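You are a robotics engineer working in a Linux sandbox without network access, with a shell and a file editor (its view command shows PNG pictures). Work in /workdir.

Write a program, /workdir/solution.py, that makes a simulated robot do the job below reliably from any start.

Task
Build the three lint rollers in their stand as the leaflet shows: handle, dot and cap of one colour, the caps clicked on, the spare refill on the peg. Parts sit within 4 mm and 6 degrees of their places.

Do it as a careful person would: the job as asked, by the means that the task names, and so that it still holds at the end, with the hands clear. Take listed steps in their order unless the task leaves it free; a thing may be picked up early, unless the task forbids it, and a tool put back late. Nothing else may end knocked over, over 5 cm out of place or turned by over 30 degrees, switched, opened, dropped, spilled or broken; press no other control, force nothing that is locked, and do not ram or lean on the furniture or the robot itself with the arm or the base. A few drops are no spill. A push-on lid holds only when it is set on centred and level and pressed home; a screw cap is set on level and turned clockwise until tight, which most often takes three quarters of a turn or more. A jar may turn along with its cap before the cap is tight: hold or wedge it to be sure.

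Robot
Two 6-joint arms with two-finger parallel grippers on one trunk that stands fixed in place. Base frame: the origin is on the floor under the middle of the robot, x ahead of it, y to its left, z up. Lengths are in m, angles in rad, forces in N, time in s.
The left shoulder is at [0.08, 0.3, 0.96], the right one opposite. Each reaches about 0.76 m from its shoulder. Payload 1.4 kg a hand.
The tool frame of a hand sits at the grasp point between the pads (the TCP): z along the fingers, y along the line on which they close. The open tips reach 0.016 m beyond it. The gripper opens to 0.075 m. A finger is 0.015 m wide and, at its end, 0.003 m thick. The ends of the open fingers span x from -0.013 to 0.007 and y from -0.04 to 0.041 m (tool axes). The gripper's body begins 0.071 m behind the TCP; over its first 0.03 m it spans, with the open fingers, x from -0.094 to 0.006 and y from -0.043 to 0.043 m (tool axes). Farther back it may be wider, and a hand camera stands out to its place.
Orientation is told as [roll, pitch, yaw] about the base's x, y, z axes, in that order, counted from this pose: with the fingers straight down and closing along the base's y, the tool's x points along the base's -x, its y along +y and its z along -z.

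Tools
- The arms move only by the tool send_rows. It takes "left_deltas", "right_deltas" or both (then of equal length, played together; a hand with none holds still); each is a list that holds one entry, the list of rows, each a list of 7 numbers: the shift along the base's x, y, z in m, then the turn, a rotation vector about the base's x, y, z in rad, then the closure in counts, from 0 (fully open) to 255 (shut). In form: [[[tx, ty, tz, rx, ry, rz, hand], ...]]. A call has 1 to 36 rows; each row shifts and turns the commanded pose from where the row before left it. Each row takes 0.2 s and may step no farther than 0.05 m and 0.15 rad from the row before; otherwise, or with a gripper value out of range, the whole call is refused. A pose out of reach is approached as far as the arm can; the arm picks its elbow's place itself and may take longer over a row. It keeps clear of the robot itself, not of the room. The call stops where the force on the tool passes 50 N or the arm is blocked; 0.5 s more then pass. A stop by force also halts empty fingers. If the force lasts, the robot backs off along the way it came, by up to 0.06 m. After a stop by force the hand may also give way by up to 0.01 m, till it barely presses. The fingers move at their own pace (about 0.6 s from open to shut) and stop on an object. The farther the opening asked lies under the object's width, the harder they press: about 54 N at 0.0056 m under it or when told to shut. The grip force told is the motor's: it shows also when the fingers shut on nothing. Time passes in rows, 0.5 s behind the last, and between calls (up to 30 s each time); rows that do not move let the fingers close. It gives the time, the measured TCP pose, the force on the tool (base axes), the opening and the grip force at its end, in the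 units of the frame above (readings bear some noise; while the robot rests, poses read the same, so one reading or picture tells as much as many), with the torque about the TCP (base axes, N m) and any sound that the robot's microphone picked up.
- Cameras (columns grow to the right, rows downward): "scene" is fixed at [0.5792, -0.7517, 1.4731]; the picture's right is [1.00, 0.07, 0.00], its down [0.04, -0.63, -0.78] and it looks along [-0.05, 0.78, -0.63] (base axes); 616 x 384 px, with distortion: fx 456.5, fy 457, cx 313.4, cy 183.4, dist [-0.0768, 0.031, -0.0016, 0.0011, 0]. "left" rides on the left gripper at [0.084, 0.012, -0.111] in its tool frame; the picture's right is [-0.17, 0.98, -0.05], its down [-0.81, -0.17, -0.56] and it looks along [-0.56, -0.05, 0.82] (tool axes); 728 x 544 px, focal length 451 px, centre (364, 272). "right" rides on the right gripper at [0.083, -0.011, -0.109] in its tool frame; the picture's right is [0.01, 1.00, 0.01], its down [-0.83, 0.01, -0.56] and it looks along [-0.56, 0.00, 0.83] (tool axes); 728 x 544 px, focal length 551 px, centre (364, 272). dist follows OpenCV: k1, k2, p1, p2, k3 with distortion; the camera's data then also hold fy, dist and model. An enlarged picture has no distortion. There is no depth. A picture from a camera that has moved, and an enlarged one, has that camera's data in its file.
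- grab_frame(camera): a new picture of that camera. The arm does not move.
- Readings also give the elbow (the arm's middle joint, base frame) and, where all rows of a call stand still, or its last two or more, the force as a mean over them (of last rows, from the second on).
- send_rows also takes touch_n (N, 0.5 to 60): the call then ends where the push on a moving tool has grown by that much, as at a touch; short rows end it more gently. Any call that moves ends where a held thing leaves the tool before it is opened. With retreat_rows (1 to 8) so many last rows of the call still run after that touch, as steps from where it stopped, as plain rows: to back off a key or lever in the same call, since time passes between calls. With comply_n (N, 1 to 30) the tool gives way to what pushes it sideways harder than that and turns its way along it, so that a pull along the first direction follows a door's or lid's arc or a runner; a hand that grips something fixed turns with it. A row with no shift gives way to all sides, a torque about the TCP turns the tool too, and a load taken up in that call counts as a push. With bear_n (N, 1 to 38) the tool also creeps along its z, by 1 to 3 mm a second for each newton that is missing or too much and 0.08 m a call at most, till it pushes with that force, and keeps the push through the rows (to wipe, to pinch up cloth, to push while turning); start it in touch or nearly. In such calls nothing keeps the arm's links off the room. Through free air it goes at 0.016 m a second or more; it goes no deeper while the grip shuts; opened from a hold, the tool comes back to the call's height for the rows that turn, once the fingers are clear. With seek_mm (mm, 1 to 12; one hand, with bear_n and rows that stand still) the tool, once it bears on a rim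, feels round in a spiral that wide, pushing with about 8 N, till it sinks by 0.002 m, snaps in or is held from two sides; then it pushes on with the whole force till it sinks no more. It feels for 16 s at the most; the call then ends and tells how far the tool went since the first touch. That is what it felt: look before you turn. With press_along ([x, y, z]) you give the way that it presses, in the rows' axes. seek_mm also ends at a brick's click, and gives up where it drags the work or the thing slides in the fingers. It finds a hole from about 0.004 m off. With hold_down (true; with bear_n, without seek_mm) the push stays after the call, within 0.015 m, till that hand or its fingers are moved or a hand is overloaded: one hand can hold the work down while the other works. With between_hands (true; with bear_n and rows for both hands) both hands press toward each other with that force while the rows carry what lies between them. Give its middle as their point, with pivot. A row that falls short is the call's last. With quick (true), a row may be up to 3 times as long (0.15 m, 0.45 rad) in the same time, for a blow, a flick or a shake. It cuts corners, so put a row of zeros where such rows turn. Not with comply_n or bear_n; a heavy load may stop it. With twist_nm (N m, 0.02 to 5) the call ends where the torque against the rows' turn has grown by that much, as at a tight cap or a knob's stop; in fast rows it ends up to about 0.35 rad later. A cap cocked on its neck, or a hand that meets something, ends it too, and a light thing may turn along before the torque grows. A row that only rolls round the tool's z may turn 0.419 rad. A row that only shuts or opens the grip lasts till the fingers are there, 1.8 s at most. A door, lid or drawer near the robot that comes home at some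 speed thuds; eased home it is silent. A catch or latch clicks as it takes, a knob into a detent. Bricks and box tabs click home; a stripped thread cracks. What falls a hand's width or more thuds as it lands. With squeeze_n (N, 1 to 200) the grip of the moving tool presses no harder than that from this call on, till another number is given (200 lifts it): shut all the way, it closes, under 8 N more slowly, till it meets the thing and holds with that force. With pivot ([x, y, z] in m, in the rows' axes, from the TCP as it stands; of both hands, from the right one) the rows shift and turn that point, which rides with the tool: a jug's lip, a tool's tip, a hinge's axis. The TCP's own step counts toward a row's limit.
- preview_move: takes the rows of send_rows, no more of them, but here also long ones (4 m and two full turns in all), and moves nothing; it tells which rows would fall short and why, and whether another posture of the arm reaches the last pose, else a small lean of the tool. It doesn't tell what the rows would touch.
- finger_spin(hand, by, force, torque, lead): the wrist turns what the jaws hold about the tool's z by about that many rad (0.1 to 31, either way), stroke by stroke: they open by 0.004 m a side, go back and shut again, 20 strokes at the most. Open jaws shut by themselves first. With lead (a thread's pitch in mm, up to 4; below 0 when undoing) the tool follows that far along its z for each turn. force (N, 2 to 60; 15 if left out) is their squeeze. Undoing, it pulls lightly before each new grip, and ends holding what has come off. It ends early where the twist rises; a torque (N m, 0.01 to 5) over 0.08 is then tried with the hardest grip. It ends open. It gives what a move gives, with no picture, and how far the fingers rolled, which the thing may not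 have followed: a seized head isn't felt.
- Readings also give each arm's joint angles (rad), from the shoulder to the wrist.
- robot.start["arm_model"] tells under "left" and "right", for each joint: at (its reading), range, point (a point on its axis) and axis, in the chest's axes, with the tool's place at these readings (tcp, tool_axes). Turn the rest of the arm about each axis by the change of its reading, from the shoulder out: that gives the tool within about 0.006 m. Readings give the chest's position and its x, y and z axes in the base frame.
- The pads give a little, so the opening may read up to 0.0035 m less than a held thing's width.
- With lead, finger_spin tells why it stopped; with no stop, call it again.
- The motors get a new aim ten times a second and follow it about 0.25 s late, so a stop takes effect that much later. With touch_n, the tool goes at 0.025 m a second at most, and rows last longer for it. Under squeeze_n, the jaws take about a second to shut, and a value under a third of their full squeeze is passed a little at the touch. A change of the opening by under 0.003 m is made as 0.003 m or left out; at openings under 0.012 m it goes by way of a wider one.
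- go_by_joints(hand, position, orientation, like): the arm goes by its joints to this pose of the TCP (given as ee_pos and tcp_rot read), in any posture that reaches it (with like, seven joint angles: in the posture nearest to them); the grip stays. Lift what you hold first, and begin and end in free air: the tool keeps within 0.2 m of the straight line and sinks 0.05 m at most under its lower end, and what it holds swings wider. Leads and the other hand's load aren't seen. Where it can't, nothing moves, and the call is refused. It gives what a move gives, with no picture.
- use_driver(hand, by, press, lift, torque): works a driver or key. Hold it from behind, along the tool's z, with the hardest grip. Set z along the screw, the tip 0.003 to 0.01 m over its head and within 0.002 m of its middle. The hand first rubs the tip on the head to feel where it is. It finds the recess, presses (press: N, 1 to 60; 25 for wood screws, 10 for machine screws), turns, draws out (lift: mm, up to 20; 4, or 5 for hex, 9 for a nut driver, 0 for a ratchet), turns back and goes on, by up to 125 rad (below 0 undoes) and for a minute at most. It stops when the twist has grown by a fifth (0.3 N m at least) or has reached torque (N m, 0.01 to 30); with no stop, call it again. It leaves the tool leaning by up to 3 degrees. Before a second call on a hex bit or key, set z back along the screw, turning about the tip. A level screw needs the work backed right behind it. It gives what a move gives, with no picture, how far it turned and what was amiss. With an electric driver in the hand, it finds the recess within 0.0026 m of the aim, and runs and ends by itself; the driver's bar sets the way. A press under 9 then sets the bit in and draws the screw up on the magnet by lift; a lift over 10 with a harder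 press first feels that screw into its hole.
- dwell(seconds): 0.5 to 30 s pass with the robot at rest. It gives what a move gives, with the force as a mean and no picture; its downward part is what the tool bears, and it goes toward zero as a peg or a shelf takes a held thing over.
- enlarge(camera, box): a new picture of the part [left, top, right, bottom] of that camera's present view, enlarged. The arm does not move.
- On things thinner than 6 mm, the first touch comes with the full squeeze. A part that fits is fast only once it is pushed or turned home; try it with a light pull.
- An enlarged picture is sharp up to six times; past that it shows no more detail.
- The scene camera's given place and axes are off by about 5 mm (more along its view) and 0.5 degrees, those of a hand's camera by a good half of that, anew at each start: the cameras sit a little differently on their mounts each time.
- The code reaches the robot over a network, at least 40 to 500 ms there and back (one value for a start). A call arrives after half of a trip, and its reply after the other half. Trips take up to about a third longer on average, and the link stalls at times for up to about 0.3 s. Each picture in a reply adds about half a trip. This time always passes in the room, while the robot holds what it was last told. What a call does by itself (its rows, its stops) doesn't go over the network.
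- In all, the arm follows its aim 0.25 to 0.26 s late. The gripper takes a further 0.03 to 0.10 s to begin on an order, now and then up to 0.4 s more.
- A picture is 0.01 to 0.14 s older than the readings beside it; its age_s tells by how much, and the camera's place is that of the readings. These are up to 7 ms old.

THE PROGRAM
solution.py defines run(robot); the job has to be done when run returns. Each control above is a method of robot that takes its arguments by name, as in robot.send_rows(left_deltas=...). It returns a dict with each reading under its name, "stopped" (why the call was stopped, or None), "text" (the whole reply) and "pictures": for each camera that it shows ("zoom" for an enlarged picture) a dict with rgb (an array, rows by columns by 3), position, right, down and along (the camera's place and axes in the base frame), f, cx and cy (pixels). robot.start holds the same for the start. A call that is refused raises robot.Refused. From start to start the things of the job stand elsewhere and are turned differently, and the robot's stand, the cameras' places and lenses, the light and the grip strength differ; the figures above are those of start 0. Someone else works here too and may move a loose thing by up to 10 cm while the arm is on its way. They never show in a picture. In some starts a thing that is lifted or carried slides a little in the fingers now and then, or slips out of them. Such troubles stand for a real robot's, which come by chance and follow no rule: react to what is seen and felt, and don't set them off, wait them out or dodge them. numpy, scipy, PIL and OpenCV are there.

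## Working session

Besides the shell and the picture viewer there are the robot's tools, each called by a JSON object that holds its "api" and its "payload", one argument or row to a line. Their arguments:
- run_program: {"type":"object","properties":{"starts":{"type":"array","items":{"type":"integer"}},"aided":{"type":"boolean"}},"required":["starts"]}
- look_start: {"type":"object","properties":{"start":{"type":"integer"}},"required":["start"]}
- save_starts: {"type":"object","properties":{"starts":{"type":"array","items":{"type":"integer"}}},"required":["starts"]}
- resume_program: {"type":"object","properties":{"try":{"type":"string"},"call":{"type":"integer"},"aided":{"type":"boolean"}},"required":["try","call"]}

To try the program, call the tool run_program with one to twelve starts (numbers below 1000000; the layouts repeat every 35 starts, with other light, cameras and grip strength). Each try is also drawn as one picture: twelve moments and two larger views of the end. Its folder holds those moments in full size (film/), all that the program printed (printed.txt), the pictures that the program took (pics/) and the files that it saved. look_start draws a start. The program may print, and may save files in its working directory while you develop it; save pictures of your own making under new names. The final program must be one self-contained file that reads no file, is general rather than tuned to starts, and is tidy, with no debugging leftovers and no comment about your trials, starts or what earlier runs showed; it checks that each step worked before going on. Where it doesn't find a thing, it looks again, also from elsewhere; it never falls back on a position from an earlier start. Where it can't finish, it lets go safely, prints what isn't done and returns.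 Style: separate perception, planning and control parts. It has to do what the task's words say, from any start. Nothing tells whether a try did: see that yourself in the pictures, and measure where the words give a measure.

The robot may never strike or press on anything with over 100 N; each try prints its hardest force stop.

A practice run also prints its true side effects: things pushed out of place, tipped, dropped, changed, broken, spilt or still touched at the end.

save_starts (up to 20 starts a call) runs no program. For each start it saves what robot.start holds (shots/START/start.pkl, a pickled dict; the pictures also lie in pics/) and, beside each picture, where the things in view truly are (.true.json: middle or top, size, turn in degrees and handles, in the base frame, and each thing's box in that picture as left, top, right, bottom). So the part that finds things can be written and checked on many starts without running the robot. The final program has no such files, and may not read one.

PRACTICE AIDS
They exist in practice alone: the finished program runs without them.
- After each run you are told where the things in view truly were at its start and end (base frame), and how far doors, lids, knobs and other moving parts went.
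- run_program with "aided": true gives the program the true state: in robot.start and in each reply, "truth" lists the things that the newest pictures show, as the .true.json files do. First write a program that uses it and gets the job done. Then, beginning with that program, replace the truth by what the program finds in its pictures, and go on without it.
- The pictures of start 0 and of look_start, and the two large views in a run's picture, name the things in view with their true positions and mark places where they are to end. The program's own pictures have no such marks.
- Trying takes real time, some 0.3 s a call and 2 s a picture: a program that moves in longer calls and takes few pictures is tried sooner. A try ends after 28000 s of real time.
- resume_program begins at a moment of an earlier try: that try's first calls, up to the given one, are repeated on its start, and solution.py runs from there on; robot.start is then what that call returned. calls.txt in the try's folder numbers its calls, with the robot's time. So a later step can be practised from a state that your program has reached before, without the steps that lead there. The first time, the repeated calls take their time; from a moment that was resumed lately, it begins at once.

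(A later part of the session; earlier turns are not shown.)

```bash
cd /workdir; cat dev/src/d_planning.py
```

```text
# ======================================================================================================
# Planning
# ======================================================================================================

FAR = 0.03  # clearances beyond this do not matter
LEVERS = np.array([0.55, 0.55, 0.45, 0.28, 0.25, 0.15])  # how far each joint moves the hand per radian


class Solids:
    """Things to keep clear of. Each is a box with rounded upright edges and a padding."""

    def __init__(self, items=()):
        self.items = list(items)

    def add(self, frame, half, radius=0.0, padding=0.0):
        extent = abs(frame[:3, :3]) @ (half + radius * (X + Y)) + padding + FAR
        self.items.append((frame, half, radius, padding, frame[:3, 3] - extent, frame[:3, 3] + extent))

    def add_box(self, frame, low, high):
        self.add(frame @ pose(np.add(low, high) / 2), np.subtract(high, low) / 2)

    def add_hull(self, frame, hull):
        for x, y, bottom, top, radius in hull:
            self.add(frame @ pose((x, y, (bottom + top) / 2)), (top - bottom) / 2 * Z, radius)
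        return self

    def add_balls(self, balls):
        for ball in balls:
            self.add(pose(ball[:3]), np.zeros(3), padding=ball[3])
        return self

    def round_ones(self):
        return Solids(item for item in self.items if item[2] > 0)

    def clearance(self, balls):
        """The least gap for each set of balls."""
        flat = np.ascontiguousarray(balls.reshape(-1, 4).T)
        gaps = np.full(flat.shape[1], FAR)
        lows, highs = flat[:3] - flat[3], flat[:3] + flat[3]
        lowest, highest = lows.min(axis=1, initial=np.inf), highs.max(axis=1, initial=-np.inf)
        for frame, half, radius, padding, low, high in self.items:
            if (highest < low).any() or (lowest > high).any():
                continue
            near = np.flatnonzero(((highs > low[:, None]) & (lows < high[:, None])).all(axis=0))
            if len(near):
                out = abs(local(frame, flat[:3, near].T)) - half
                side = length(np.maximum(out[:, :2], 0)) + np.minimum(out[:, :2].max(axis=1), 0) - radius
                gap = np.hypot(side.clip(0), out[:, 2].clip(0)) + np.maximum(side, out[:, 2]).clip(None, 0)
                gaps[near] = np.minimum(gaps[near], gap - padding - flat[3, near])
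        return gaps.reshape(balls.shape[:-1]).min(axis=-1)


# In the board's frame: the handles' rests, and zones round the board in which other things stand.
RESTS = [(-0.049 + along, 0.178 + 0.072 * k, half_width) for k in range(3)
         for along, half_width in ((-0.067, 0.019), (0.083, 0.012))]
KEEP_OUT = [((0.14, -0.07, 0), (0.6, 0.6, 0.1)), ((0.17, -0.07, 0), (0.6, 0.6, 0.35)), ((-0.06, 0.40, 0), (0.2, 0.7, 0.09)),
            ((0.21, -0.4, 0), (0.6, 0, 0.09)), ((-0.17, -0.7, 0), (0.2, -0.40, 0.04)), ((0.44, -1, 0), (0.6, 1, 1))]
TRUNK = [((-0.3, -0.45, 0), (0.2, 0.45, 0.89)), ((-0.3, -0.1, 0), (0.06, 0.1, 2))]


def surroundings(world, without=()):
    """Everything that is not in a hand."""
    solids = Solids()
    for low, high in TRUNK:
        solids.add_box(np.eye(4), low, high)
    if world.stand is None:
        lowest = min(arm.tool()[2, 3] for arm in world.arms.values())
        solids.add_box(np.eye(4), (0, -2, 0), (2, 2, min(lowest, TRUNK[0][1][2] + 0.05) - 0.05))
        return solids
    frame, scale = world.board, world.scale
    solids.add_box(frame, (-1, -2, -0.5), (1, 2, 0.1 if world.searching else -BOARD_THICKNESS))
    solids.add_box(frame, (*BOARD[0] * scale, -0.1), (*BOARD[1] * scale, 0))
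    solids.add(world.stand.pose @ pose(PLATE.centre * scale), PLATE.half * scale)
    for x, y, half_width in np.array(RESTS) * scale:
        solids.add_box(frame, (x - 0.005, y - half_width, 0), (x + 0.005, y + half_width, 0.026 * scale))
    for low, high in KEEP_OUT:
        solids.add_box(frame, low, high)
    for body in world.present():
        if body not in without and not isinstance(body.carrier, Arm):
            solids.add_hull(world.place(body), body.shape.hull * scale)
    return solids


def part_balls(hull):
    """Balls that cover a part's cylinders."""
    balls = []
    for _, _, bottom, top, radius in hull:
        if top - bottom > 6 * radius:
            balls.append(np.linspace((0, 0, bottom + radius / 2, radius), (0, 0, top - radius / 2, radius), 7))
        else:
            around = rotation(np.outer(np.arange(8) * np.pi / 4, Z)) @ X * (radius - 0.003)
            for height in np.linspace(bottom + 0.002, top - 0.002, 1 + int((top - bottom) / 0.03 + 0.7)):
                balls.append(np.c_[around + height * Z, np.full(8, 0.004)])
    return np.concatenate(balls)


def occupied(world, arm, q, opening=None, loaded=True):
    """Balls that fill the arm, its hand and what it holds in these postures."""
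    hand = hand_balls(arm.opening if opening is None else opening, arm.bracket)
    for body in world.carried(arm) if loaded else ():
        hand = np.r_[hand, move_balls(body.pose, part_balls(body.shape.hull * world.scale))]
    return arm.balls(q, hand)


def envelope(world, arm, q):
    """A few large balls that contain the same."""
    hand = [(-0.01, 0, -0.015, 0.05), (-0.045, 0, -0.075, 0.072), (-0.044, 0, -0.16, 0.05),
            (*arm.bracket[:3, 3], 0.04)]
    hand += [(*body.pose[:3, 3], body.shape.reach) for body in world.carried(arm)]
    return arm.balls(q, np.array(hand)).reshape(-1, 4)


def strain(arm, q):
    """A cost that grows toward the joints' ends, the straight elbow and the wrist's singular posture."""
    kinematics = arm.kinematics
    low, high = kinematics.low + [0, 0, 0, 0, 0.15, 0], kinematics.high - [0, 0, 0.3, 0, 0.15, 0]
    low[2] = kinematics.straight + 0.25
    room = np.nan_to_num(np.minimum(q - low, high - q))
    cost = 2 * np.exp(-room.clip(0) / 0.12).sum(axis=-1) + 2 * np.exp(-room[..., 2].clip(0) / 0.25)
    return np.where(room.min(axis=-1) > 0.05, cost, np.inf)


def tightness(clearance):
    """A cost that grows as a gap closes."""
    return np.where(clearance > -0.003, 6 * np.maximum(1 - clearance / 0.012, 0) ** 3, np.inf)


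@dataclass
class Grip:
    """A way to hold a part, whichever way round its axis the hand comes."""
    tool: np.ndarray  # in the part's frame
    width: float
    cost: float = 0.0
    gap: float = 0.008  # between each open finger and the part
    sink: float = 0.0  # how much lower the hand goes at last, to touch down on the part
    margin: float = 0.0015  # that the open hand has to keep from the part


def grips_for(kind, scale):
    """Each grip has the part's axis cross a point of the pads at some height and pitch (lengths in mm)."""
    grips, full_width = [], 2 * SHAPES[kind].radius / MM
    for pitch in np.arange(-180, 180, 3 if kind in ("handle", "cap") else 6) * DEG:
        if kind == "handle":  # by its rod, or else by its grip
            choices = [((-2, 0, 5), height, 7.3, height / 80) for height in (15, 26, 42, 62)]
            choices += [((-1, 0, 8), height, width, 3) for height, width in ((-30, 21.6), (-47, 23.4), (-80, 19))]
        elif kind == "cap" and np.sin(pitch) > 0.33:  # by its knob, with the tips on its disc
            choices = [((0, 0, 16 - tip), tip * np.sin(pitch) + 6 * abs(np.cos(pitch)) - 2, 24, cost, 0.005, 0.005)
                       for tip, cost in ((8, 0), (5, 2))]
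        elif kind == "cap":  # from its underside, by the rim
            choices = [((0, 0, 11), -6.3, full_width, 1)] if np.sin(pitch) < -0.6 else []
        else:
            awkward = min((pitch - 0.6) ** 2, 1)
            choices = [((-2, 0, 4), height, full_width, awkward + (height < 20) / 4) for height in (32, 14, -14, -32)]
        for crossing, height, width, *traits in choices:
            tool = pose(height * scale * MM * Z, hand_axes(0.0, pitch)) @ pose(-np.array(crossing) * MM)
            grips.append(Grip(tool, width * scale * MM, *traits))
    return grips


@dataclass
class Station:
    """A place where a part is taken or let go."""
    pose: np.ndarray
    height: float  # how far the hand has to rise to be free
    releases: tuple = (0.0,)  # heights at which the part may be let go
    either_end: bool = False
    pressed: bool = False
    in_air: bool = False


def resting_station(body, place, either_end=False):
    if abs(place[2, 2]) < 0.7:
        level = unit(np.cross(Z, place[:3, 2]))
        return Station(pose(place[:3, 3], np.c_[np.cross(level, place[:3, 2]), level, place[:3, 2]]), 0.06)
    return Station(place, min(0.035 + 1.6 * body.shape.top, 0.11), either_end=either_end)


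@dataclass(eq=False)
class Seat:
    """Where one part belongs. Lengths are in mm at the kit's nominal size."""
    name: str
    kind: str
    middle: np.ndarray  # of the seated part, in the frame of the stand or of its handle
    travel: float  # from the first touch till it is home
    dot: int = None  # whose colour the part has to have
    handle: "Seat" = None
    after: "Seat" = None
    part: Body = None
    tried: bool = False
    done: bool = False

    def base(self, world):
        return self.handle.part if self.handle else world.stand

    def place(self, world):
        return world.place(self.base(world)) @ pose(self.middle * MM * world.scale)

    def entry(self, world):
        """How high over its place the part first touches."""
        return self.travel * MM * world.scale

    def mouth(self, world):
        """Where the part's lower end is then."""
        return (self.place(world) @ (0, 0, self.entry(world) - SHAPES[self.kind].top * world.scale, 1))[:3]

    def offset(self, world, body):
        """From where the part's lower end belongs to where it is, in the seat's axes."""
        place = invert(self.place(world)) @ world.place(body)
        return place[:3, 3] + (Z - place[:3, 2] * np.sign(place[2, 2])) * body.shape.top * world.scale

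    def holds(self, world, body, beside=0.004, above=0.003):
        """Whether the part is down on the seat."""
        offset = self.offset(world, body)
        return length(offset[:2]) < beside and offset[2] < above

    def station(self, world):
        if self.kind == "handle":
            return Station(self.place(world), 0.1, (0.002, 0.01))
        if self.kind == "cap":
            return Station(self.place(world), 0.035, pressed=True)
        releases = (0.002, 0.012, 0.025, 0.045) if self.handle else (0.002, 0.012, 0.025)
        return Station(self.place(world), self.entry(world) + 0.022, releases, either_end=True)


def leaflet_steps():
    """The seats in the order in which the leaflet fills them."""
    handles, drums, refills, caps = [], [], [], []
    for dot, where in enumerate(("left", "middle", "right")):
        handle = Seat(f"the {where} handle", "handle", SOCKETS[dot] + (PLATE_TOP + 100) * Z, SOCKET_TOP - PLATE_TOP, dot)
        handles.append(handle)
        drums.append(Seat(f"the {where} drum", "drum", (FLANGE_TOP + 48) * Z, 100 - FLANGE_TOP, None, handle, handle))
        refills.append(Seat(f"the {where} refill", "refill", (FLANGE_TOP + 48) * Z, 96, None, handle, drums[-1]))
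        caps.append(Seat(f"the {where} cap", "cap", (107.7 - CAP_DEPTH) * Z, CAP_DEPTH, dot, handle, refills[-1]))
    spare = Seat("the spare refill", "refill", PEG + (PLATE_TOP + 48) * Z, PEG_TOP - PLATE_TOP)
    return handles + drums + refills + caps + [spare]


@dataclass
class Stroke:
    """How the hand comes down to a station and goes up again."""
    cost: float
    station: Station = None
    part: np.ndarray = None  # the station's pose, spun and turned over as the hand has the part
    up: np.ndarray = None
    release: float = 0.0
    opening: float = FULL_OPENING
    postures: np.ndarray = None  # from the lowest to the highest

    def part_at(self, place):
        """The part's planned pose, brought to a place that has been measured since."""
        axis = place[:3, 2] * np.sign(place[:3, 2] @ self.part[:3, 2])
        return aligned(pose(place[:3, 3], self.part[:3, :3]), axis)


SPINS = pose(axes=rotation(np.outer(np.arange(0, 360, 7.5) * DEG, Z)))
FINGER_GAPS = {np.inf: 0.0, 0.004: 2.5}  # limits on a grip's gap, and the cost of each


def plan_strokes(world, arm, body, grips, station, solids):
    """For each grip, the best stroke at the station."""
    if not grips:
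        return []
    parts = station.pose @ (np.r_[SPINS, END_OVER_END @ SPINS] if station.either_end else SPINS)
    tools = parts @ np.array([grip.tool for grip in grips])[:, None]
    ups = -tools[..., :3, 2] if station.in_air else unit(Z - tools[..., :3, 1] * tools[..., 2:3, 1])
    leans = (1 - ups[..., 2]) * (not station.in_air)
    levels = np.r_[station.releases, np.linspace(station.releases[-1], station.height, 4)[1:]]
    usable = (leans < 0.2) & np.isfinite(strain(arm, arm.solve(tools)))
    itself, neighbours = Solids().add_hull(station.pose, body.shape.hull * world.scale), solids.round_ones()
    strokes = [Stroke(np.inf)] * len(grips)
    for index, (gap, gap_cost) in itertools.product(np.flatnonzero(usable.any(axis=1)), FINGER_GAPS.items()):
        if strokes[index].cost < gap_cost:
            continue
        opening = grips[index].width + 2 * min(gap, grips[index].gap)
        part, tool, up, lean = (values[usable[index]] for values in (parts, tools[index], ups[index], leans[index]))
        line = shifted(tool[:, None], levels[:, None] * up[:, None])
        q = np.nan_to_num(arm.solve(line))
        balls = occupied(world, arm, q, opening, loaded=False)
        pinch = move_balls(line, np.r_[jaw_balls(grips[index].width - 0.004), THROAT_BALLS])
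        room = np.minimum(solids.clearance(balls), neighbours.clearance(pinch) - 0.002)
        costs = gap_cost + strain(arm, q) + tightness(room)
        costs[itself.clearance(balls) < grips[index].margin] = np.inf
        costs = np.maximum.accumulate(costs[:, ::-1], axis=1)[:, ::-1][:, :len(station.releases)]
        costs += np.square(station.releases) / 0.025 ** 2
        costs += (10 * lean + 0.3 * (q[:, 0, 4] - np.pi / 2) ** 2 + 0.1 * q[:, 0, 5] ** 2)[:, None]
        for posture in arm.shunned:
            costs += 2 * np.exp(-(length((q[:, :1] - posture) * LEVERS) / 0.08) ** 2)
        if station.pressed:
            costs += 4 * length(tool[:, None, :2, 2]) ** 4
        best, release = np.unravel_index(costs.argmin(), costs.shape)
        if costs[best, release] < strokes[index].cost:
            strokes[index] = Stroke(costs[best, release], station, part[best], up[best], station.releases[release],
                                    opening, q[best])
    return strokes


@dataclass
class Carry:
    """One arm takes a part, unless it holds it already, and lets it go elsewhere."""
    cost: float
    body: Body = None
    arm: Arm = None
    grip: Grip = None
    take: Stroke = None
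    put: Stroke = None


def plan_takes(world, body, station, arms, solids):
    """All the ways to begin a carry at the station, or with the part in hand if there is no station."""
    if station is None:
        return [Carry(0.0, body, body.carrier, Grip(invert(body.pose), body.carrier.opening, margin=-0.004))]
    grips = grips_for(body.kind, world.scale)
    return [Carry(grip.cost + take.cost, body, arm, grip, take) for arm in arms
            for grip, take in zip(grips, plan_strokes(world, arm, body, grips, station, solids)) if take.cost < np.inf]


def plan_carry(world, body, takes, goal, solids):
    """The cheapest way to end one of these carries at the goal."""
    best = Carry(np.inf)
    for arm in world.arms.values():
        begun = [carry for carry in takes if carry.arm is arm and carry.cost < best.cost]
        for carry, put in zip(begun, plan_strokes(world, arm, body, [carry.grip for carry in begun], goal, solids)):
            if carry.cost + put.cost < best.cost:
                best = replace(carry, cost=carry.cost + put.cost, put=put)
    return best


def plan_takeover(world, body, station, goal, giver, posture):
    solids = surroundings(world, [body]).add_balls(occupied(world, giver, posture, 0.03, loaded=False))
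    takes = plan_takes(world, body, station, [world.other(giver)], solids)
    return plan_carry(world, body, takes, goal, surroundings(world, [body]))


def between_arms(world):
    return np.mean([arm.kinematics.points[1] for arm in world.arms.values()], axis=0) + (0.35, 0, 0.09)


def free_spots(world, body, solids):
    """Stations on the board where the part can be stood, those between the arms first."""
    grid = np.mgrid[tuple(slice(low + 0.035, high - 0.035, 0.01) for low, high in BOARD.T * world.scale)]
    spots = transform(world.board, np.pad(grid.reshape(2, -1).T, ((0, 0), (0, 1))))
    spots[:, 2] = world.support_height(spots)
    ring = np.r_[rotation(np.outer(np.arange(12) * np.pi / 6, Z)) @ X * 0.04, [np.zeros(3)]] + 0.015 * Z
    spots = spots[solids.clearance(np.pad(spots[:, None] + ring, ((0, 0), (0, 0), (0, 1)))) > 0.011]
    while len(spots) and body.kind != "handle":
        spot = spots[length(spots - between_arms(world)).argmin()]
        spots = spots[length(spots - spot) > 0.07]
        yield resting_station(body, pose(spot + body.shape.top * world.scale * Z), body.kind != "cap")


def passing_places(world):
    """Stations in the air where a part can go from hand to hand."""
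    for tilt, ahead in itertools.product((0, 45, -45, 90, -90, 135, -135, 180), (0.05, 0.12)):
        yield Station(pose(between_arms(world) + ahead * X, rotation(tilt * DEG * X)), 0.06, in_air=True)


REGRIP_COST = 3.0
GOOD_ENOUGH = 5.5


def plan_route(world, body, goal, regrip=True, ignored=()):
    """The first carry of the cheapest way to the goal, straight or with one change of grip."""
    solids = surroundings(world, [body, *ignored])
    held = isinstance(body.carrier, Arm)
    source = None if held else resting_station(body, world.place(body))
    arms = [body.carrier] if held else world.arms.values()
    takes = plan_takes(world, body, source, arms, solids)
    best = plan_carry(world, body, takes, goal, solids)
    spots = itertools.islice(free_spots(world, body, solids), 10)
    for station in itertools.chain(spots, passing_places(world)) if regrip else ():
        if best.cost < GOOD_ENOUGH:
            break
        first = plan_carry(world, body, takes, station, solids)
        first.cost += REGRIP_COST + station.in_air * (1 if body.kind == "handle" else 3)
        if first.cost < best.cost:
            if station.in_air:
                first.cost += plan_takeover(world, body, station, goal, first.arm, first.put.postures[0]).cost
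            else:
                retakes = plan_takes(world, body, station, world.arms.values(), solids)
                first.cost += plan_carry(world, body, retakes, goal, solids).cost
            best = min(best, first, key=lambda carry: carry.cost)
    return best


def plan_clearing(world, body, goal):
    """The route that the part would have but for its neighbours, and a carry that takes one of these away."""
    others = [other for other in world.carried(None) if other not in (body, world.stand)]
    route, best = plan_route(world, body, goal, ignored=others), Carry(np.inf)
    for other in others if route.arm else ():
        swept = np.array([occupied(world, route.arm, route.take.postures, opening)
                          for opening in (route.take.opening, route.grip.width)])
        if Solids().add_hull(other.pose, other.shape.hull * world.scale).clearance(swept).min() < 0.007:
            solids = surroundings(world, [other])
            takes = plan_takes(world, other, resting_station(other, other.pose), world.arms.values(), solids)
            spots = [spot for spot in free_spots(world, other, solids) if length((spot.pose - body.pose)[:3, 3]) > 0.24]
            best = min([best] + [plan_carry(world, other, takes, spot, solids) for spot in spots[:5]],
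                       key=lambda carry: carry.cost)
    return route, best


def plan_parking(world, body, origin):
    """A carry that puts the held part down on a free spot, or else where it came from."""
    solids = surroundings(world, [body])
    takes = plan_takes(world, body, None, [body.carrier], solids)
    spots = itertools.islice(free_spots(world, body, solids), 20)
    carries = [plan_carry(world, body, takes, spot, solids) for spot in (*spots, origin)]
    return min(carries, key=lambda carry: carry.cost + REGRIP_COST * (carry is carries[-1]))


def plan_fetching(world, body):
    """A carry that brings the part forward, if it would be hard to take once the rollers stand."""
    solids, source = surroundings(world, [body]), resting_station(body, body.pose)
    rollers = np.array([(x, y, 0, 222, 23) for x, y, _ in SOCKETS]) * MM * world.scale
    now, later = (plan_takes(world, body, source, world.arms.values(), each)
                  for each in (solids, Solids(solids.items).add_hull(world.stand.pose, rollers)))
    worthwhile = [take for take in now if all(take.cost + REGRIP_COST < other.cost for other in later)]
    spots = itertools.islice(free_spots(world, body, solids), 10)
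    carries = [plan_carry(world, body, worthwhile, spot, solids) for spot in spots
               if local(world.board, spot.pose[:3, 3])[0] < -0.05]
    return min(carries, key=lambda carry: carry.cost, default=Carry(np.inf))


def plan_next(world, parts, goal):
    """The carry to do next so that one of these parts gets to the goal."""
    best = min((plan_route(world, part, goal, regrip=False) for part in parts), key=lambda carry: carry.cost)
    if best.cost > GOOD_ENOUGH:
        best = min((plan_route(world, part, goal) for part in parts), key=lambda carry: carry.cost)
    for part in parts:
        if part.carrier is None and (best.arm is None or best.take.cost > REGRIP_COST):
            route, clearing = plan_clearing(world, part, goal)
            if route.cost + clearing.cost + REGRIP_COST / 2 < best.cost:
                return clearing
    if best.arm is None:  # lying parts roll aside when a finger comes between them
        lying = [part for part in world.carried(None) if abs(part.pose[2, 2]) < 0.5]
        best = min((plan_route(world, part, goal, ignored=lying) for part in parts), key=lambda carry: carry.cost)
    return best


def plan_path(world, arm, goal, berth):
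    """Postures that lead to the goal. Trees grow at random from both ends till they meet; then detours are cut."""
    other = world.other(arm)
    solids = surroundings(world).add_balls(occupied(world, other, other.joints) + [0, 0, 0, 0.014])
    ends = np.array([arm.joints, goal])
    gaps = solids.clearance(occupied(world, arm, ends))
    random = np.random.default_rng(0)

    def advance(a, b):
        """The farthest free posture on the way from a to b, and whether that is b."""
        q = np.linspace(a, b, 2 + int(length((b - a) * LEVERS) / 0.012))
        needed = (gaps - 0.3 * abs(gaps) - 0.002 + 0.1 * length((q[:, None] - ends) * LEVERS)).min(axis=1)
        blocked = np.flatnonzero(solids.clearance(occupied(world, arm, q)) < np.minimum(needed, berth))
        return (q[max(blocked[0] - 2, 0)], False) if len(blocked) else (b, True)

    def extend(tree, target):
        branch = min(tree, key=lambda path: length((path[-1] - target) * LEVERS))
        tip, reached = advance(branch[-1], target)
        tree.append(branch + [tip])
        return reached

    trees = [[[q]] for q in ends]
    met = extend(trees[0], goal)
    for turn in range(600):
        if met:
            break
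        root, share = ends[turn % 2], random.random() ** 2
        raised = shifted(arm.tool(root + share * (ends[1 - turn % 2] - root)), random.normal((-0.02, 0, 0.08), 0.04))
        target = arm.solve(raised) + random.normal(0, 0.4, 6) * turn / 600
        if np.isfinite(strain(arm, target)):
            extend(trees[turn % 2], target)
            met = extend(trees[1 - turn % 2], trees[turn % 2][-1][-1])
    if not met:
        return None
    nodes, path = trees[0][-1][1:] + trees[1][-1][::-1], [arm.joints]
    while nodes:
        farthest = next((k for k in reversed(range(len(nodes))) if advance(path[-1], nodes[k])[1]), 0)
        path, nodes = path + [nodes[farthest]], nodes[farthest + 1:]
    return path[1:]


def resting_posture(arm):
    """Drawn back and raised at the arm's own side."""
    return arm.solve(pose(arm.kinematics.points[1] + (0.27, 0, 0.13), hand_axes(0.0, 1.0)))


CLEAR_OF_FINGERS = 0.18  # how far from a picture's middle a target is best seen


def plan_view(world, arm, target, turn, elevation, distance, roll=0.0, reserved=()):
    """A posture whose camera sees the target freely, as nearly as can be from the wished direction."""
    other, towards = world.other(arm), target - arm.kinematics.points[0]
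    grid = np.meshgrid(np.arange(-120, 121, 12) * DEG, np.arange(10, 90, 10) * DEG, distance * np.array([0.75, 1, 1.3]),
                       (-0.12, 0, 0.2))
    headings, elevations, distances, nods = (values.ravel() for values in grid)
    eyes = target - distances[:, None] * hand_axes(headings, elevations)[..., 2]
    cameras = pose(eyes, hand_axes(headings, elevations + nods - CLEAR_OF_FINGERS) @ rotation((np.pi / 2 + roll) * Z))
    q = arm.solve(cameras @ invert(arm.mount))
    costs = (strain(arm, q) + 3 * (elevations - elevation) ** 2 + 6 * np.log(distances / distance) ** 2 + 8 * nods ** 2
             + 0.5 * length((q - arm.joints) * LEVERS))
    costs += 2 * wrapped(headings - np.arctan2(towards[1], towards[0]) - turn) ** 2
    order = np.argsort(costs)[:np.isfinite(costs).sum()]
    postures = np.array([other.joints, *reserved])
    free = surroundings(world).add_balls(envelope(world, other, postures)).clearance(occupied(world, arm, q[order]))
    sight = np.linspace(eyes[order], target + 0.04 * unit(eyes[order] - target), 25, axis=1)
    screens = surroundings(world).add_balls(occupied(world, other, postures[-1], loaded=False))
    seen = screens.clearance(np.pad(sight, ((0, 0), (0, 0), (0, 1)))) > 0.008
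    ranking = np.where(free > 0.025, costs[order] + 5 * ~seen, np.inf)
    return q[order[ranking.argmin()]] if np.isfinite(ranking).any() else None
```

```bash
cd /workdir; cat dev/src/e_control.py dev/src/f_scout.py
```

```text
# ======================================================================================================
# Control
# ======================================================================================================

class Setback(Exception):
    """A step did not work; it may be tried again."""


class Impasse(Setback):
    """A setback after which it is of no use to try again at once."""


def persist(step, times=3):
    """Repeats a step till it goes through. Tells whether it did."""
    for _ in range(times):
        try:
            step()
            return True
        except Setback as setback:
            print(setback)
    return False


class Driver:
    """Moves the arms. Their joints stick, so fine moves shake the commands within the friction."""
    FRICTION = np.array([9, 3, 12, 9, 13, 18]) * 1e-3  # how far a command may be off before its joint moves
    FRICTION_BY_LOAD = np.array([0, 1.35, 0, 0, 0, 0]) * 1e-3
    STIFFNESS = np.array([80, 80, 80, 10, 10, 10.0])
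    SHUT = 255.0

    def __init__(self, robot, world):
        self.robot, self.world, self.reply = robot, world, robot.start
        self.aim = {arm: arm.joints for arm in world.arms.values()}  # where an arm would rest without friction
        self.closure = {arm: 0.0 for arm in world.arms.values()}
        self.sounds = ""

    def call(self, control, **arguments):
        """Uses one of the robot's controls and takes its readings. Returns what went wrong, if anything."""
        try:
            self.reply = control(**arguments)
        except self.robot.Refused as refusal:
            return f"refused: {refusal}"
        self.world.read(self.reply)
        self.sounds += str(self.reply.get("heard", ""))
        return self.reply["stopped"] or next((self.reply[name] for name in self.reply if "out of reach" in name), None)

    def send(self, arm, postures, **options):
        poses = arm.kinematics.forward(np.array([self.aim[arm], *postures]))
        if not np.isfinite(poses).all():
            raise Setback("a pose is out of reach")
        rows = []
        for step in itertools.starmap(twist_between, itertools.pairwise(poses)):
            count = 1 + int(max(length(step[:3]) / 0.049, length(step[3:]) / 0.149))
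            rows += [[*(step / count).tolist(), self.closure[arm]]] * count
        for first in range(0, len(rows), 36):
            trouble = self.call(self.robot.send_rows, **{f"{arm.side}_deltas": [rows[first:first + 36]]}, **options)
            if trouble:
                self.halt(arm)
                raise Setback(f"the {arm.side} arm stopped ({trouble})")
        self.aim[arm] = postures[-1]

    def halt(self, arm):
        """Commands the arm to the very pose that it is in, whatever was left of its last command."""
        position, orientation, like = (self.reply[f"{arm.side}_{name}"] for name in ("ee_pos", "tcp_rot", "joint angles"))
        self.aim[arm] = arm.joints
        self.call(self.robot.go_by_joints, hand=arm.side, position=position, orientation=orientation, like=like)

    def friction(self, arm, q):
        return self.FRICTION + self.FRICTION_BY_LOAD * abs(arm.kinematics.gravity(q))

    def shaken(self, arm, postures, amplitudes):
        """The postures with a shake that has these amplitudes, as multiples of the friction."""
        signs = (-1.0) ** np.arange(len(amplitudes), 0, -1)
        return postures + (amplitudes * signs)[:, None] * self.friction(arm, postures)

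    def travel(self, arm, path, speed=0.16):
        """Follows a path through free air, easing in and out at each corner."""
        postures = []
        for a, b in itertools.pairwise([self.aim[arm], *path]):
            count = 3 + int(max(length((b - a) * LEVERS) / (0.2 * speed), length(b - a) / 0.12))
            postures += list(a + np.outer(1 - np.cos(np.linspace(0, np.pi, count + 1)[1:]), b - a) / 2)
        self.send(arm, postures + list(self.shaken(arm, path[-1], np.linspace(1.3, 0, 9))))
        self.aim[arm] = arm.joints

    def reach(self, arm, posture):
        """Takes the arm to the posture by a free path. Tells whether it got there."""
        path = plan_path(self.world, arm, posture, 0.022) or plan_path(self.world, arm, posture, 0.009)
        try:
            if path:
                self.travel(arm, path)
            return bool(path)
        except Setback as setback:
            if self.world.carried(arm) and not self.holds_something(arm):
                raise
            print(setback)
            return False

    def rest(self, arm):
        return length(resting_posture(arm) - arm.joints) < 0.15 or self.reach(arm, resting_posture(arm))

    def go(self, arm, postures):
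        """Takes the arm to the last of these postures, with the other arm clear of them all."""
        world, other = self.world, self.world.other(arm)
        needed = Solids().add_balls(envelope(world, arm, np.array(postures)))
        if needed.clearance(occupied(world, other, other.joints)) > 0.028 and self.reach(arm, postures[-1]):
            return
        if not ((self.rest(other) or self.rest(arm) and self.rest(other)) and self.reach(arm, postures[-1])):
            raise Setback(f"no free path for the {arm.side} arm")

    def slide(self, arm, tool, speed=0.05):
        """Moves the tool along a straight line."""
        start = arm.tool(self.aim[arm])
        twist = twist_between(start, tool)
        count = 2 + int(length(twist[:3]) / (0.2 * speed))
        line = arm.solve(nudged(start, np.outer(np.minimum(np.arange(1, count + 9) / count, 1), twist)))
        self.send(arm, self.shaken(arm, line, np.r_[np.full(count, 0.9), np.linspace(1.15, 0, 8)]))

    def settle(self, arm, tool, tolerance, point=(0, 0, 0)):
        """Brings the tool in free air to a pose close by, till a point (tool axes) is within the tolerance."""
        for _ in range(3):
            self.aim[arm] = self.aim[arm] + 0.6 * (arm.joints - self.aim[arm]).clip(-0.012, 0.012)
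            if length(((arm.tool() - tool) @ (*point, 1))[:3] / tolerance) < 1:
                break
            self.send(arm, self.shaken(arm, arm.solve(tool), np.linspace(1.15, 0, 12)))

    def press(self, arm, tool, force, point):
        """Holds the tool at a pose while it bears down on the point with this force."""
        q = arm.solve(tool)
        torques = -force * arm.kinematics.jacobian(q + arm.bend(q), local(arm.base, point))[2]
        target = q + torques * (1 / self.STIFFNESS + arm.errors[Arm.SAG])
        ramp = np.r_[np.linspace(self.aim[arm], target, 7)[1:], [target] * 4]
        self.send(arm, self.shaken(arm, ramp, 0.8 * np.r_[np.ones(6), np.linspace(1, 0, 4)]))

    def skid(self, arm, point):
        """How a point that the arm carries skids on a floor, for each metre that its command lies under it."""
        motion = arm.kinematics.jacobian(arm.joints + arm.bend(arm.joints), local(arm.base, point))[:3]
        give = motion / self.STIFFNESS @ motion[2]
        return give / give[2] - Z

    def open(self, arm, opening, force=200):
        self.closure[arm] = float(self.SHUT * np.clip(1 - opening / FULL_OPENING, 0, 1))
        persist(lambda: self.send(arm, [self.aim[arm]] * 2, squeeze_n=force))

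    def close(self, arm, force):
        self.open(arm, 0, force)

    def holds_something(self, arm):
        return self.closure[arm] == self.SHUT and arm.opening > 0.0025

    def heard_click(self):
        return "snap" in self.sounds or "click" in self.sounds
# ======================================================================================================
# Skills: looking about
# ======================================================================================================

# Turn from the arm's own direction, elevation and roll (rad), distance (m).
CALIBRATION_VIEWS = ((0, 0.9, 0, 0.42), (0.5, 1.0, 0.7, 0.34), (-0.5, 1.0, -0.7, 0.34), (-0.6, 0.6, 1.2, 0.33),
                     (0, 0.5, 0, 0.36), (0.6, 0.6, -1.2, 0.33), (0, 1.2, 0, 0.25))
# A point in the board's frame (m) and the turn from the arm's own direction (rad).
SURVEY_VIEWS = ((0.12, -0.25, 0.4), (0.04, -0.27, 0), (0.12, -0.25, -0.4), (-0.08, -0.27, -0.5), (-0.1, -0.12, 0.3),
                (0.04, -0.03, 0), (-0.1, 0.05, 0), (-0.08, 0.17, -0.3), (0.04, 0.17, -0.4), (-0.05, 0.27, 0),
                (-0.05, 0.27, 0.5))


class Scout:
    """Takes the cameras to where they see what is to be known."""

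    def __init__(self, robot, world, driver):
        self.robot, self.world, self.driver = robot, world, driver
        self.dots = [[] for _ in DOTS]  # their tints
        self.last_seen = None  # the point on the table under a part that has just been lost

    def picture(self, arm):
        return Picture(self.world, arm.side, self.robot.grab_frame(camera=arm.side)["pictures"][arm.side])

    def scene_picture(self, target, span):
        """The scene camera's view of so wide a span round the target, or None if it is out of view."""
        scene, seen = self.robot.start["pictures"]["scene"], local(self.world.camera("scene"), target)
        size = np.array(np.shape(scene["rgb"])[1::-1])
        pixel = scene["f"] * seen[:2] / seen[2] + (scene["cx"], scene["cy"])
        if np.any(abs(pixel - size / 2) > 0.52 * size):
            return None
        half = size * np.clip(scene["f"] * span / seen[2] / size[1], 1 / 6, 0.9) / 2
        middle = pixel.clip(half, size - half)
        reply = self.robot.enlarge(camera="scene", box=np.r_[middle - half, middle + half].astype(int).tolist())
        return Picture(self.world, "scene", reply["pictures"]["zoom"])

    def view(self, arm, target, turn=0.0, **wishes):
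        """A picture of the target, turned by so much from the arm's own direction; None if the arm has no view."""
        posture = plan_view(self.world, arm, target, turn, **wishes)
        return self.picture(arm) if posture is not None and self.driver.reach(arm, posture) else None

    def study(self, *pictures):
        """Corrects the world by the pictures. Returns the bodies that were seen."""
        seen = []
        for picture in filter(None, pictures):
            picture.locate(self.world)
            seen += observe(self.world, picture)
        return seen

    def look(self, *arms):
        """Looks with each of these hands from where it is."""
        return self.study(*map(self.picture, arms))

    def free_arm_near(self, point):
        return min(self.world.arms.values(),
                   key=lambda arm: len(self.world.carried(arm)) + length(arm.kinematics.points[0] - point))

    def look_for_stand(self):
        world = self.world
        for ahead, aside, arm in itertools.product((0.11, 0, 0.23), (0, 0.15), world.arms.values()):
            if not world.carried(arm):
                self.driver.rest(world.other(arm))
                target = between_arms(world) + (ahead, aside * np.sign(arm.kinematics.points[1, 1]), -0.3)
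                picture = self.view(arm, target, elevation=1.0, distance=0.42)
                if picture and sight_stand(world, picture) and world.stand in self.study(picture):
                    return
        raise Impasse("the stand is nowhere to be seen")

    def calibrate(self):
        """Looks at the stand from many postures, which tells the errors of the arms and their cameras."""
        world = self.world
        self.look_for_stand()
        for arm in world.arms.values():
            self.driver.rest(world.other(arm))
            for turn, elevation, roll, distance in CALIBRATION_VIEWS:
                middle = world.stand.pose[:3, 3]
                picture = self.view(arm, middle, turn, elevation=elevation, roll=roll, distance=distance)
                if picture and np.trace(world.doubt(world.stand, arm.side, middle)[:3, :3]) > 0.008 ** 2:
                    sight_stand(world, picture)
                if self.study(picture):
                    world.board = world.stand.pose
                    for dot, tint in dot_tints(world, picture).items():
                        self.dots[dot].append(tint)
        if not all(self.dots):
            raise Setback("the stand's dots were not all seen")

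    def search(self):
        """Looks for the missing parts: first round the place where one was lost, then all over the table."""
        world, pictures, rounds = self.world, [], []
        if self.last_seen is not None:
            rounds.append([(self.last_seen, turn, 1.05) for turn in (0.5, 0, -0.5)])
        for sign, elevation, size in ((1, 1.05, 1), (-1, 0.8, 1.4)):
            rounds.append([(transform(world.board, size * np.array([[x, y, 0]]))[0], sign * turn, elevation)
                           for x, y, turn in SURVEY_VIEWS])
        for views in rounds:
            for arm in world.arms.values():
                self.driver.rest(arm)
            try:
                world.searching = True
                for picture in filter(None, self.survey(views)):
                    self.study(picture)
                    pictures.append(picture)
            finally:
                world.searching = False
            find_parts(world, pictures)
            if not missing_kinds(world):
                break
        self.last_seen = None

    def survey(self, views):
        for arm, group in itertools.groupby(views, lambda view: self.free_arm_near(view[0])):
            for target, turn, elevation in group:
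                yield self.view(arm, target, turn, elevation=elevation, distance=0.42)
            self.driver.rest(arm)
        for target, _, _ in views[1::4]:
            yield self.scene_picture(target, 0.42)

    def is_there(self, body):
        """Looks at a body from up to three sides."""
        target = self.world.place(body)[:3, 3]
        arm = self.free_arm_near(target)
        for turn, elevation in ((0, 0.8), (0.6, 0.5), (-0.6, 1.0)):
            if body in self.study(self.view(arm, target, turn, elevation=elevation, distance=0.3)):
                return True
            self.driver.rest(self.world.other(arm))
        return False

    def check(self, bodies):
        """Makes sure that these bodies are where they are thought to be."""
        for body in bodies:
            if body.misses and not self.is_there(body):
                if body is self.world.stand:
                    self.look_for_stand()
                else:
                    self.lose(body)
                raise Setback(f"a {body.kind} is no longer where it was")

    def lose(self, body):
        self.last_seen = self.world.place(body)[:3, 3] * [1, 1, 0] + self.world.board[2, 3] * Z
        self.world.bodies.remove(body)
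```

```bash
cd /workdir; cat dev/src/g_handling.py dev/src/h_job.py; cat dev/h2.py
```

```text
# ======================================================================================================
# Skills: handling the parts
# ======================================================================================================

SQUEEZE = {"handle": 200, "drum": 40, "refill": 20, "cap": 200}  # N; 200 is the gripper's all
PRESS_STEPS = (6, 12, 18, 23, 28, 33, 38)  # N
MOST_MISSES = 3  # a held part that is missed in more pictures than this is put down and looked for
ENTRY_AIMS = ((0, 0), (0, 0), (-2, 0), (0, 0), (1, 2), (1, -2), (-3, 0))  # beside a seat's middle, try after try (mm)


class Hands:
    """Takes parts, sets them down, passes them on and fits them."""

    def __init__(self, world, driver, scout):
        self.world, self.driver, self.scout = world, driver, scout
        self.origins = {}  # the station at which each part was last taken

    def withdraw(self, arm, stroke):
        """Goes back to the top of the stroke, the way that the hand came."""
        rise = (arm.tool(stroke.postures[-1]) - arm.tool())[:3, 3] @ stroke.up
        top = shifted(arm.tool(), rise * stroke.up)
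        if not persist(lambda: self.driver.slide(arm, top, 0.06), 2):
            persist(lambda: self.driver.travel(arm, stroke.postures[-1:], 0.06), 1)

    def grasp(self, carry):
        """Comes down round the part, looking as it goes, and shuts the fingers on it."""
        world, driver, arm, body, stroke = self.world, self.driver, carry.arm, carry.body, carry.take

        def tool_at(height):
            return shifted(stroke.part_at(world.place(body)) @ carry.grip.tool, height * stroke.up)

        for height, speed, tolerance in ((0.036, 0.06, (2, 2, 6)), (0.001, 0.035, (2, 2, 3))):
            driver.slide(arm, tool_at(height + 0.002), speed)
            if body not in self.scout.look(arm) and body.misses and not isinstance(body.carrier, Arm):
                raise Setback(f"the {body.kind} is not seen between the fingers")
            driver.settle(arm, tool_at(height), np.multiply(tolerance, MM))
        if carry.grip.sink:
            driver.slide(arm, tool_at(-carry.grip.sink), 0.02)
        driver.close(arm, SQUEEZE[body.kind])
        if abs(arm.opening + 0.001 - carry.grip.width) > 0.004:
            driver.open(arm, max(stroke.opening, arm.opening + 0.008))
            body.misses += 1
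            raise Setback(f"the fingers missed the {body.kind}")
        world.hand_to(body, arm)
        world.centre_in_hand(body)
        body.misses = 0

    def take(self, carry):
        world, scout, arm, body, stroke = self.world, self.scout, carry.arm, carry.body, carry.take
        self.driver.open(arm, stroke.opening)
        self.driver.go(arm, stroke.postures)
        scout.study(scout.scene_picture(body.pose[:3, 3], 0.3), scout.picture(arm))
        near = [other for other in world.carried(None) if length((other.pose - body.pose)[:3, 3]) < 0.25]
        if any(other.misses for other in near):
            scout.check(near)
            self.driver.go(arm, stroke.postures)
        if length((world.place(body) - stroke.part)[:3, 3]) > 0.006:
            raise Setback(f"the {body.kind} has shifted")
        self.origins[body] = stroke.station
        try:
            self.grasp(carry)
        finally:
            self.withdraw(arm, stroke)
        self.look_at_held(body)
        if body.misses > 1:  # something else may have come up with it
            self.set_down(replace(carry, put=stroke))
            raise Setback(f"the {body.kind} was not seen in the hand")

    def look_at_held(self, body, *more_arms):
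        """Measures how the part lies in the fingers."""
        arm = body.carrier
        if not self.driver.holds_something(arm):
            raise Setback(f"the {body.kind} slipped out of the fingers")
        pictures = [self.scout.picture(each) for each in (arm, *more_arms)]
        if body not in self.scout.study(*pictures):
            self.world.loosen(body.slots, spread((8, 1, 8), (2, 12, 2)))
            self.scout.study(*pictures)

    def bring(self, carry):
        """Takes the held part to the top of its stroke."""
        self.driver.go(carry.arm, carry.put.postures)
        self.look_at_held(carry.body)
        self.check_grip(carry)

    def check_grip(self, carry):
        """Makes sure that the part is still held as planned."""
        change = carry.grip.tool @ carry.body.pose
        if length(change[:3, 3]) > 0.007 or angle_between(change[:3, 2], Z) > 7 * DEG:
            raise Setback(f"the {carry.body.kind} has slid in the fingers")

    def set_down(self, carry):
        arm, body, stroke = carry.arm, carry.body, carry.put
        self.bring(carry)
        tool = stroke.part @ invert(body.pose)
        try:
            self.driver.slide(arm, shifted(tool, 0.011 * Z))
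            self.driver.settle(arm, shifted(tool, 0.009 * Z), 0.002)
            self.driver.slide(arm, shifted(tool, -0.002 * Z), 0.02)
            self.driver.open(arm, stroke.opening)
            self.world.put(body, stroke.part, spread(3, 1))
            body.misses = 1  # it has yet to be seen standing there
        finally:
            self.withdraw(arm, stroke)

    def put_away(self, body):
        carry = plan_parking(self.world, body, self.origins[body])
        if carry.arm is None:
            raise Impasse(f"there is no place to put the {body.kind} down")
        self.set_down(carry)

    def let_go(self, body):
        """Lowers the held part as far as there is room, and opens the hand there."""
        arm = body.carrier
        tools = shifted(arm.tool(), np.outer(np.arange(0, -0.4, -0.004), Z))
        q = np.nan_to_num(arm.solve(tools))
        free = np.isfinite(strain(arm, q)) & (surroundings(self.world).clearance(occupied(self.world, arm, q)) > 0)
        self.driver.slide(arm, tools[max(free.argmin() - 1, 0)])
        self.driver.open(arm, arm.opening + 0.016)
        self.scout.lose(body)
        self.driver.slide(arm, tools[0])

    def hand_over(self, carry, goal):
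        world, driver, giver, body = self.world, self.driver, carry.arm, carry.body
        driver.go(giver, carry.put.postures[::-1])
        self.look_at_held(body)
        station = replace(carry.put.station, pose=world.place(body))
        takeover = plan_takeover(world, body, station, goal, giver, giver.joints)
        if takeover.arm is None:
            raise Setback(f"the other hand cannot take the {body.kind}")
        driver.open(takeover.arm, takeover.take.opening)
        if not driver.reach(takeover.arm, takeover.take.postures[-1]):
            raise Setback(f"the other hand cannot get to the {body.kind}")
        self.look_at_held(body, takeover.arm)
        try:
            self.grasp(takeover)
        except Setback:
            self.withdraw(takeover.arm, takeover.take)
            raise
        driver.open(giver, carry.put.opening)
        self.withdraw(giver, carry.put)
        driver.rest(giver)
        self.look_at_held(body)

    def tool_over(self, seat, carry, offset):
        """The tool's pose that has the held part at this offset from its seat."""
        return carry.put.part_at(seat.place(self.world) @ pose(offset)) @ invert(carry.body.pose)

    def hover(self, seat, carry):
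        return self.tool_over(seat, carry, (seat.entry(self.world) + 0.014) * Z)

    def line_up(self, seat, carry):
        """Brings the held part just over its seat, and has the other hand look at the two from two sides."""
        world, scout, arm, watcher = self.world, self.scout, carry.arm, self.world.other(carry.arm)
        stack = [seat.base(world), *world.carried(seat.base(world))]
        reserved = [carry.put.postures[-1], carry.put.postures[0], arm.solve(self.hover(seat, carry))]
        side = np.sign(np.cross(seat.mouth(world) - watcher.kinematics.points[0], watcher.tool()[:3, 2])[2])
        for turn in (0.65 * side, -0.65 * side):
            picture = scout.view(watcher, seat.mouth(world), turn, elevation=0.45, distance=0.28, reserved=reserved)
            seen = scout.study(picture or scout.scene_picture(seat.mouth(world), 0.25))
            if any(body.misses for body in stack) and not any(body in seen for body in stack):
                world.stand.misses += 2
                raise Setback("the seat is not seen where it was")
            if turn * side > 0:
                self.driver.slide(arm, self.hover(seat, carry))
                world.loosen(carry.body.slots, spread(0.8, 0.4))
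                scout.look(watcher)
        if carry.body.misses > MOST_MISSES:
            raise Setback(f"the {seat.kind} is not seen in the hand")

    def enter(self, seat, carry, aim):
        """Lowers the held part's end onto its seat in short steps, and tells whether it went in.

        An end that meets a rim would skid off as the arm gives way, so each step steers against that.
        """
        world, driver, arm = self.world, self.driver, carry.arm
        mouth, deep_enough = np.r_[aim, seat.entry(world)], 0.0045 if seat.kind == "cap" else 0.006
        skid = driver.skid(arm, seat.mouth(world)) @ seat.place(world)[:3, :3]
        start = self.tool_over(seat, carry, mouth + 0.009 * Z - 0.002 * skid)
        driver.settle(arm, start, MM * np.array([1.3, 1.3, 5]), local(start, seat.mouth(world)))
        depth, sunk, steer = 0.0, 0.0, np.zeros(3)
        while sunk < deep_enough and depth < 0.014 + 5 * sunk:
            depth += 0.005
            offset = mouth + steer - depth * Z - (depth - sunk - 0.002) * skid
            driver.slide(arm, self.tool_over(seat, carry, offset), 0.012)
            miss = seat.offset(world, carry.body) - mouth
            sunk, steer = max(-miss[2], 0), (steer - 0.6 * miss * [1, 1, 0]).clip(-0.004, 0.004)
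        return sunk >= deep_enough

    def click_on(self, seat, cap):
        """Presses the cap home if it is seen to have found the rod. Tells whether it has clicked."""
        self.scout.look(self.world.other(cap.carrier))
        return self.driver.heard_click() or seat.holds(self.world, cap, 0.0065, 0.004) and self.press_home(seat, cap)

    def press_home(self, seat, body):
        """Bears down on the held part, harder step by step, till a cap clicks or another part is down."""
        world, driver, arm = self.world, self.driver, body.carrier
        home, point = shifted(arm.tool(), -seat.offset(world, body)[2] * Z), world.place(body)[:3, 3]
        for force in PRESS_STEPS if body.kind == "cap" else PRESS_STEPS[:2]:
            if not persist(lambda: driver.press(arm, home, force, point), 1):
                driver.rest(world.other(arm))
            above = seat.offset(world, body)[2]
            is_home = driver.heard_click() if body.kind == "cap" else above < 0
            gives_way = above < -0.004 - 0.0007 * force  # more than the arm bends
            if is_home or gives_way or not driver.holds_something(arm):
                break
        persist(lambda: driver.press(arm, home, 0, point), 1)
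        return is_home

    def insert(self, seat, carry):
        """Puts the held part on its seat and lets go of it. A cap is let go only when it has clicked."""
        world, driver, arm, body = self.world, self.driver, carry.arm, carry.body
        for attempt, aim in enumerate(MM * np.array(ENTRY_AIMS)):
            if attempt:
                driver.slide(arm, self.hover(seat, carry), 0.03)
                self.unsettle(seat)
                self.look_at_held(body, world.other(arm))
                self.check_grip(carry)
            if attempt % 3 == 0:
                self.line_up(seat, carry)
                self.check_grip(carry)
            is_in = self.enter(seat, carry, aim)
            if seat.kind == "cap":
                is_in = self.click_on(seat, body)
            elif is_in:
                driver.slide(arm, self.tool_over(seat, carry, carry.put.release * Z), 0.04)
            if is_in:
                return driver.open(arm, carry.put.opening)
        raise Setback("it does not go in")

    def unsettle(self, seat):
        """A touch may have shifted the stand a little, and tipped a handle in its socket."""
        self.world.loosen(self.world.stand.slots, spread((0.5, 0.5, 0), (0, 0, 0.2)))
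        if seat.handle:
            self.world.loosen(seat.handle.part.slots, spread((0.4, 0.4, 0), 0.3))

    def press_again(self, seat):
        """Grips a part that is on its seat but not home, and presses it down."""
        world, body = self.world, seat.part
        station = replace(seat.station(world), pose=world.place(body), releases=(0.0,), either_end=False)
        takes = plan_takes(world, body, station, world.arms.values(), surroundings(world, [body]))
        if not takes:
            raise Impasse("it cannot be gripped again")
        carry = min(takes, key=lambda take: take.cost)
        self.driver.open(carry.arm, carry.take.opening)
        self.driver.go(carry.arm, carry.take.postures)
        try:
            self.grasp(carry)
            self.press_home(seat, body)
        finally:
            self.driver.open(carry.arm, carry.take.opening)
            world.hand_to(body, seat.base(world))
            self.withdraw(carry.arm, carry.take)
# ======================================================================================================
# Job
# ======================================================================================================

MOVES_PER_SEAT = 12
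PASSES = 3
TIME_LIMIT = 7000  # s


class Job:
    def __init__(self, robot):
        self.world = World(robot.start)
        self.driver = Driver(robot, self.world)
        self.scout = Scout(robot, self.world, self.driver)
        self.hands = Hands(self.world, self.driver, self.scout)
        self.seats = leaflet_steps()

    def held_parts(self):
        """The parts in the hands. One that has left its hand is lost."""
        held = [body for arm in self.world.arms.values() for body in self.world.carried(arm)]
        for body in held:
            if not self.driver.holds_something(body.carrier):
                self.scout.lose(body)
        return [body for body in held if body in self.world.bodies]

    def parts_for(self, seat):
        """The parts that may go on the seat; only the one in hand, if there is one."""
        parts = [part for part in self.world.present(seat.kind) if not isinstance(part.carrier, Body)]
        if seat.dot is not None:
            match = parts_by_dot(self.world, seat.kind, self.scout.dots).get(seat.dot)
            parts = [part for part in parts if part is match]
        return [part for part in parts if part.carrier] or parts

    def inspect(self, seat, body, watcher, height):
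        """Sees whether a part that was let go so high over its seat is on it, and whether it is home."""
        world, scout = self.world, self.scout
        self.hands.unsettle(seat)
        for rise in (0, height) if height > 0.01 else (0,):
            place = pose(seat.middle * MM * world.scale + rise * Z)
            world.put(body, place, spread((0.7, 0.7, 6), 0.5), seat.base(world))
            if watcher and body in scout.look(watcher) or scout.is_there(body):
                seat.part = body
                seat.done = seat.holds(world, body) and (seat.kind != "cap" or self.driver.heard_click())
                return
        seat.part = None
        scout.lose(body)

    def fit(self, seat, carry):
        driver, arm, body = self.driver, carry.arm, carry.body
        self.hands.bring(carry)
        try:
            self.hands.insert(seat, carry)
        finally:
            height = seat.offset(self.world, body)[2]
            if seat.kind == "cap" and driver.heard_click() and driver.holds_something(arm):
                driver.open(arm, carry.put.opening)
            self.hands.withdraw(arm, carry.put)
            if not driver.holds_something(arm):
                self.inspect(seat, body, self.world.other(arm), height)

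    def advance(self, seat):
        """Does the next thing that brings a part to the seat."""
        world, scout, hands = self.world, self.scout, self.hands
        for body in self.held_parts():
            if seat.part or body not in self.parts_for(seat) or body.misses > MOST_MISSES:
                hands.put_away(body)
        scout.check([body for body in world.carried(None) if body.misses > 1 or body in self.parts_for(seat)])
        if seat.part:
            hands.press_again(seat)
            self.inspect(seat, seat.part, None, seat.offset(world, seat.part)[2])
            return
        if scout.last_seen is not None or not self.parts_for(seat):
            scout.search()
            if seat.kind in missing_kinds(world) and seat.tried:
                self.inspect(seat, world.add(seat.kind, pose(), np.zeros(6)), None, 0)
                scout.last_seen = None
                if seat.part:
                    return
        if not self.parts_for(seat):
            raise Impasse("its part is nowhere to be seen")
        goal = seat.station(world)
        carry = plan_next(world, self.parts_for(seat), goal)
        if carry.arm is None:
            raise Impasse("no way was found to bring its part there")
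        try:
            self.carry_out(carry, seat, goal)
        except Setback:
            carry.arm.shunned.append((carry.take or carry.put).postures[0])
            raise

    def carry_out(self, carry, seat, goal):
        if carry.take:
            self.hands.take(carry)
            if carry.body in self.parts_for(seat):
                return  # to plan again with the grip as it has turned out
        if carry.put.station is goal:
            seat.tried = True
            self.fit(seat, carry)
        elif carry.put.station.in_air:
            self.hands.hand_over(carry, goal)
        else:
            self.hands.set_down(carry)

    def fill(self, seat):
        self.driver.sounds = ""
        for arm in self.world.arms.values():
            arm.shunned.clear()
        for _ in range(MOVES_PER_SEAT):
            if seat.done or self.driver.reply["t"] > TIME_LIMIT:
                return
            try:
                self.advance(seat)
            except Setback as setback:
                print(f"{seat.name}: {setback}")
                if isinstance(setback, Impasse):
                    return

    def review(self):
        """Looks the whole stand over, and reopens the seats whose parts are not home."""
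        world, scout, seen = self.world, self.scout, []
        for arm in world.arms.values():
            self.driver.rest(world.other(arm))
            seen += scout.study(scout.view(arm, world.on_stand(130 * Z), elevation=0.5, distance=0.4))
        for seat in self.seats:
            if seat.done and seat.kind in ("refill", "cap"):
                if seat.part in seen or scout.is_there(seat.part):
                    seat.done = seat.holds(world, seat.part, above=0.004)
                else:
                    scout.lose(seat.part)
                    seat.part, seat.done = None, False

    def clear_hands(self):
        for body in self.held_parts():
            try:
                self.hands.put_away(body)
            except Impasse:
                self.hands.let_go(body)
        for arm in 2 * list(self.world.arms.values()):
            self.driver.rest(arm)

    def fetch_early(self):
        """Brings forward the parts that lie where the rollers would be in the way."""
        for body in self.held_parts():
            self.hands.put_away(body)
        for body in self.world.carried(None):
            carry = plan_fetching(self.world, body) if body.kind not in ("stand", "handle") else Carry(np.inf)
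            if carry.arm:
                self.hands.take(carry)
                self.hands.set_down(carry)

    def run(self):
        if all(persist(step) for step in (self.scout.calibrate, self.scout.search)):
            persist(self.fetch_early)
            for _ in range(PASSES):
                for seat in self.seats:
                    if seat.after is None or seat.after.done:
                        self.fill(seat)
                persist(self.clear_hands)
                persist(self.review)
                if all(seat.done for seat in self.seats):
                    break
        persist(self.clear_hands)
        open_seats = [seat.name for seat in self.seats if not seat.done]
        print("Not done: " + ", ".join(open_seats) if open_seats else "All parts are in their places.")


def run(robot):
    Job(robot).run()
import sys; sys.path.insert(0,'/workdir/dev')
import hook
def run(robot): hook.run(robot,globals())
```

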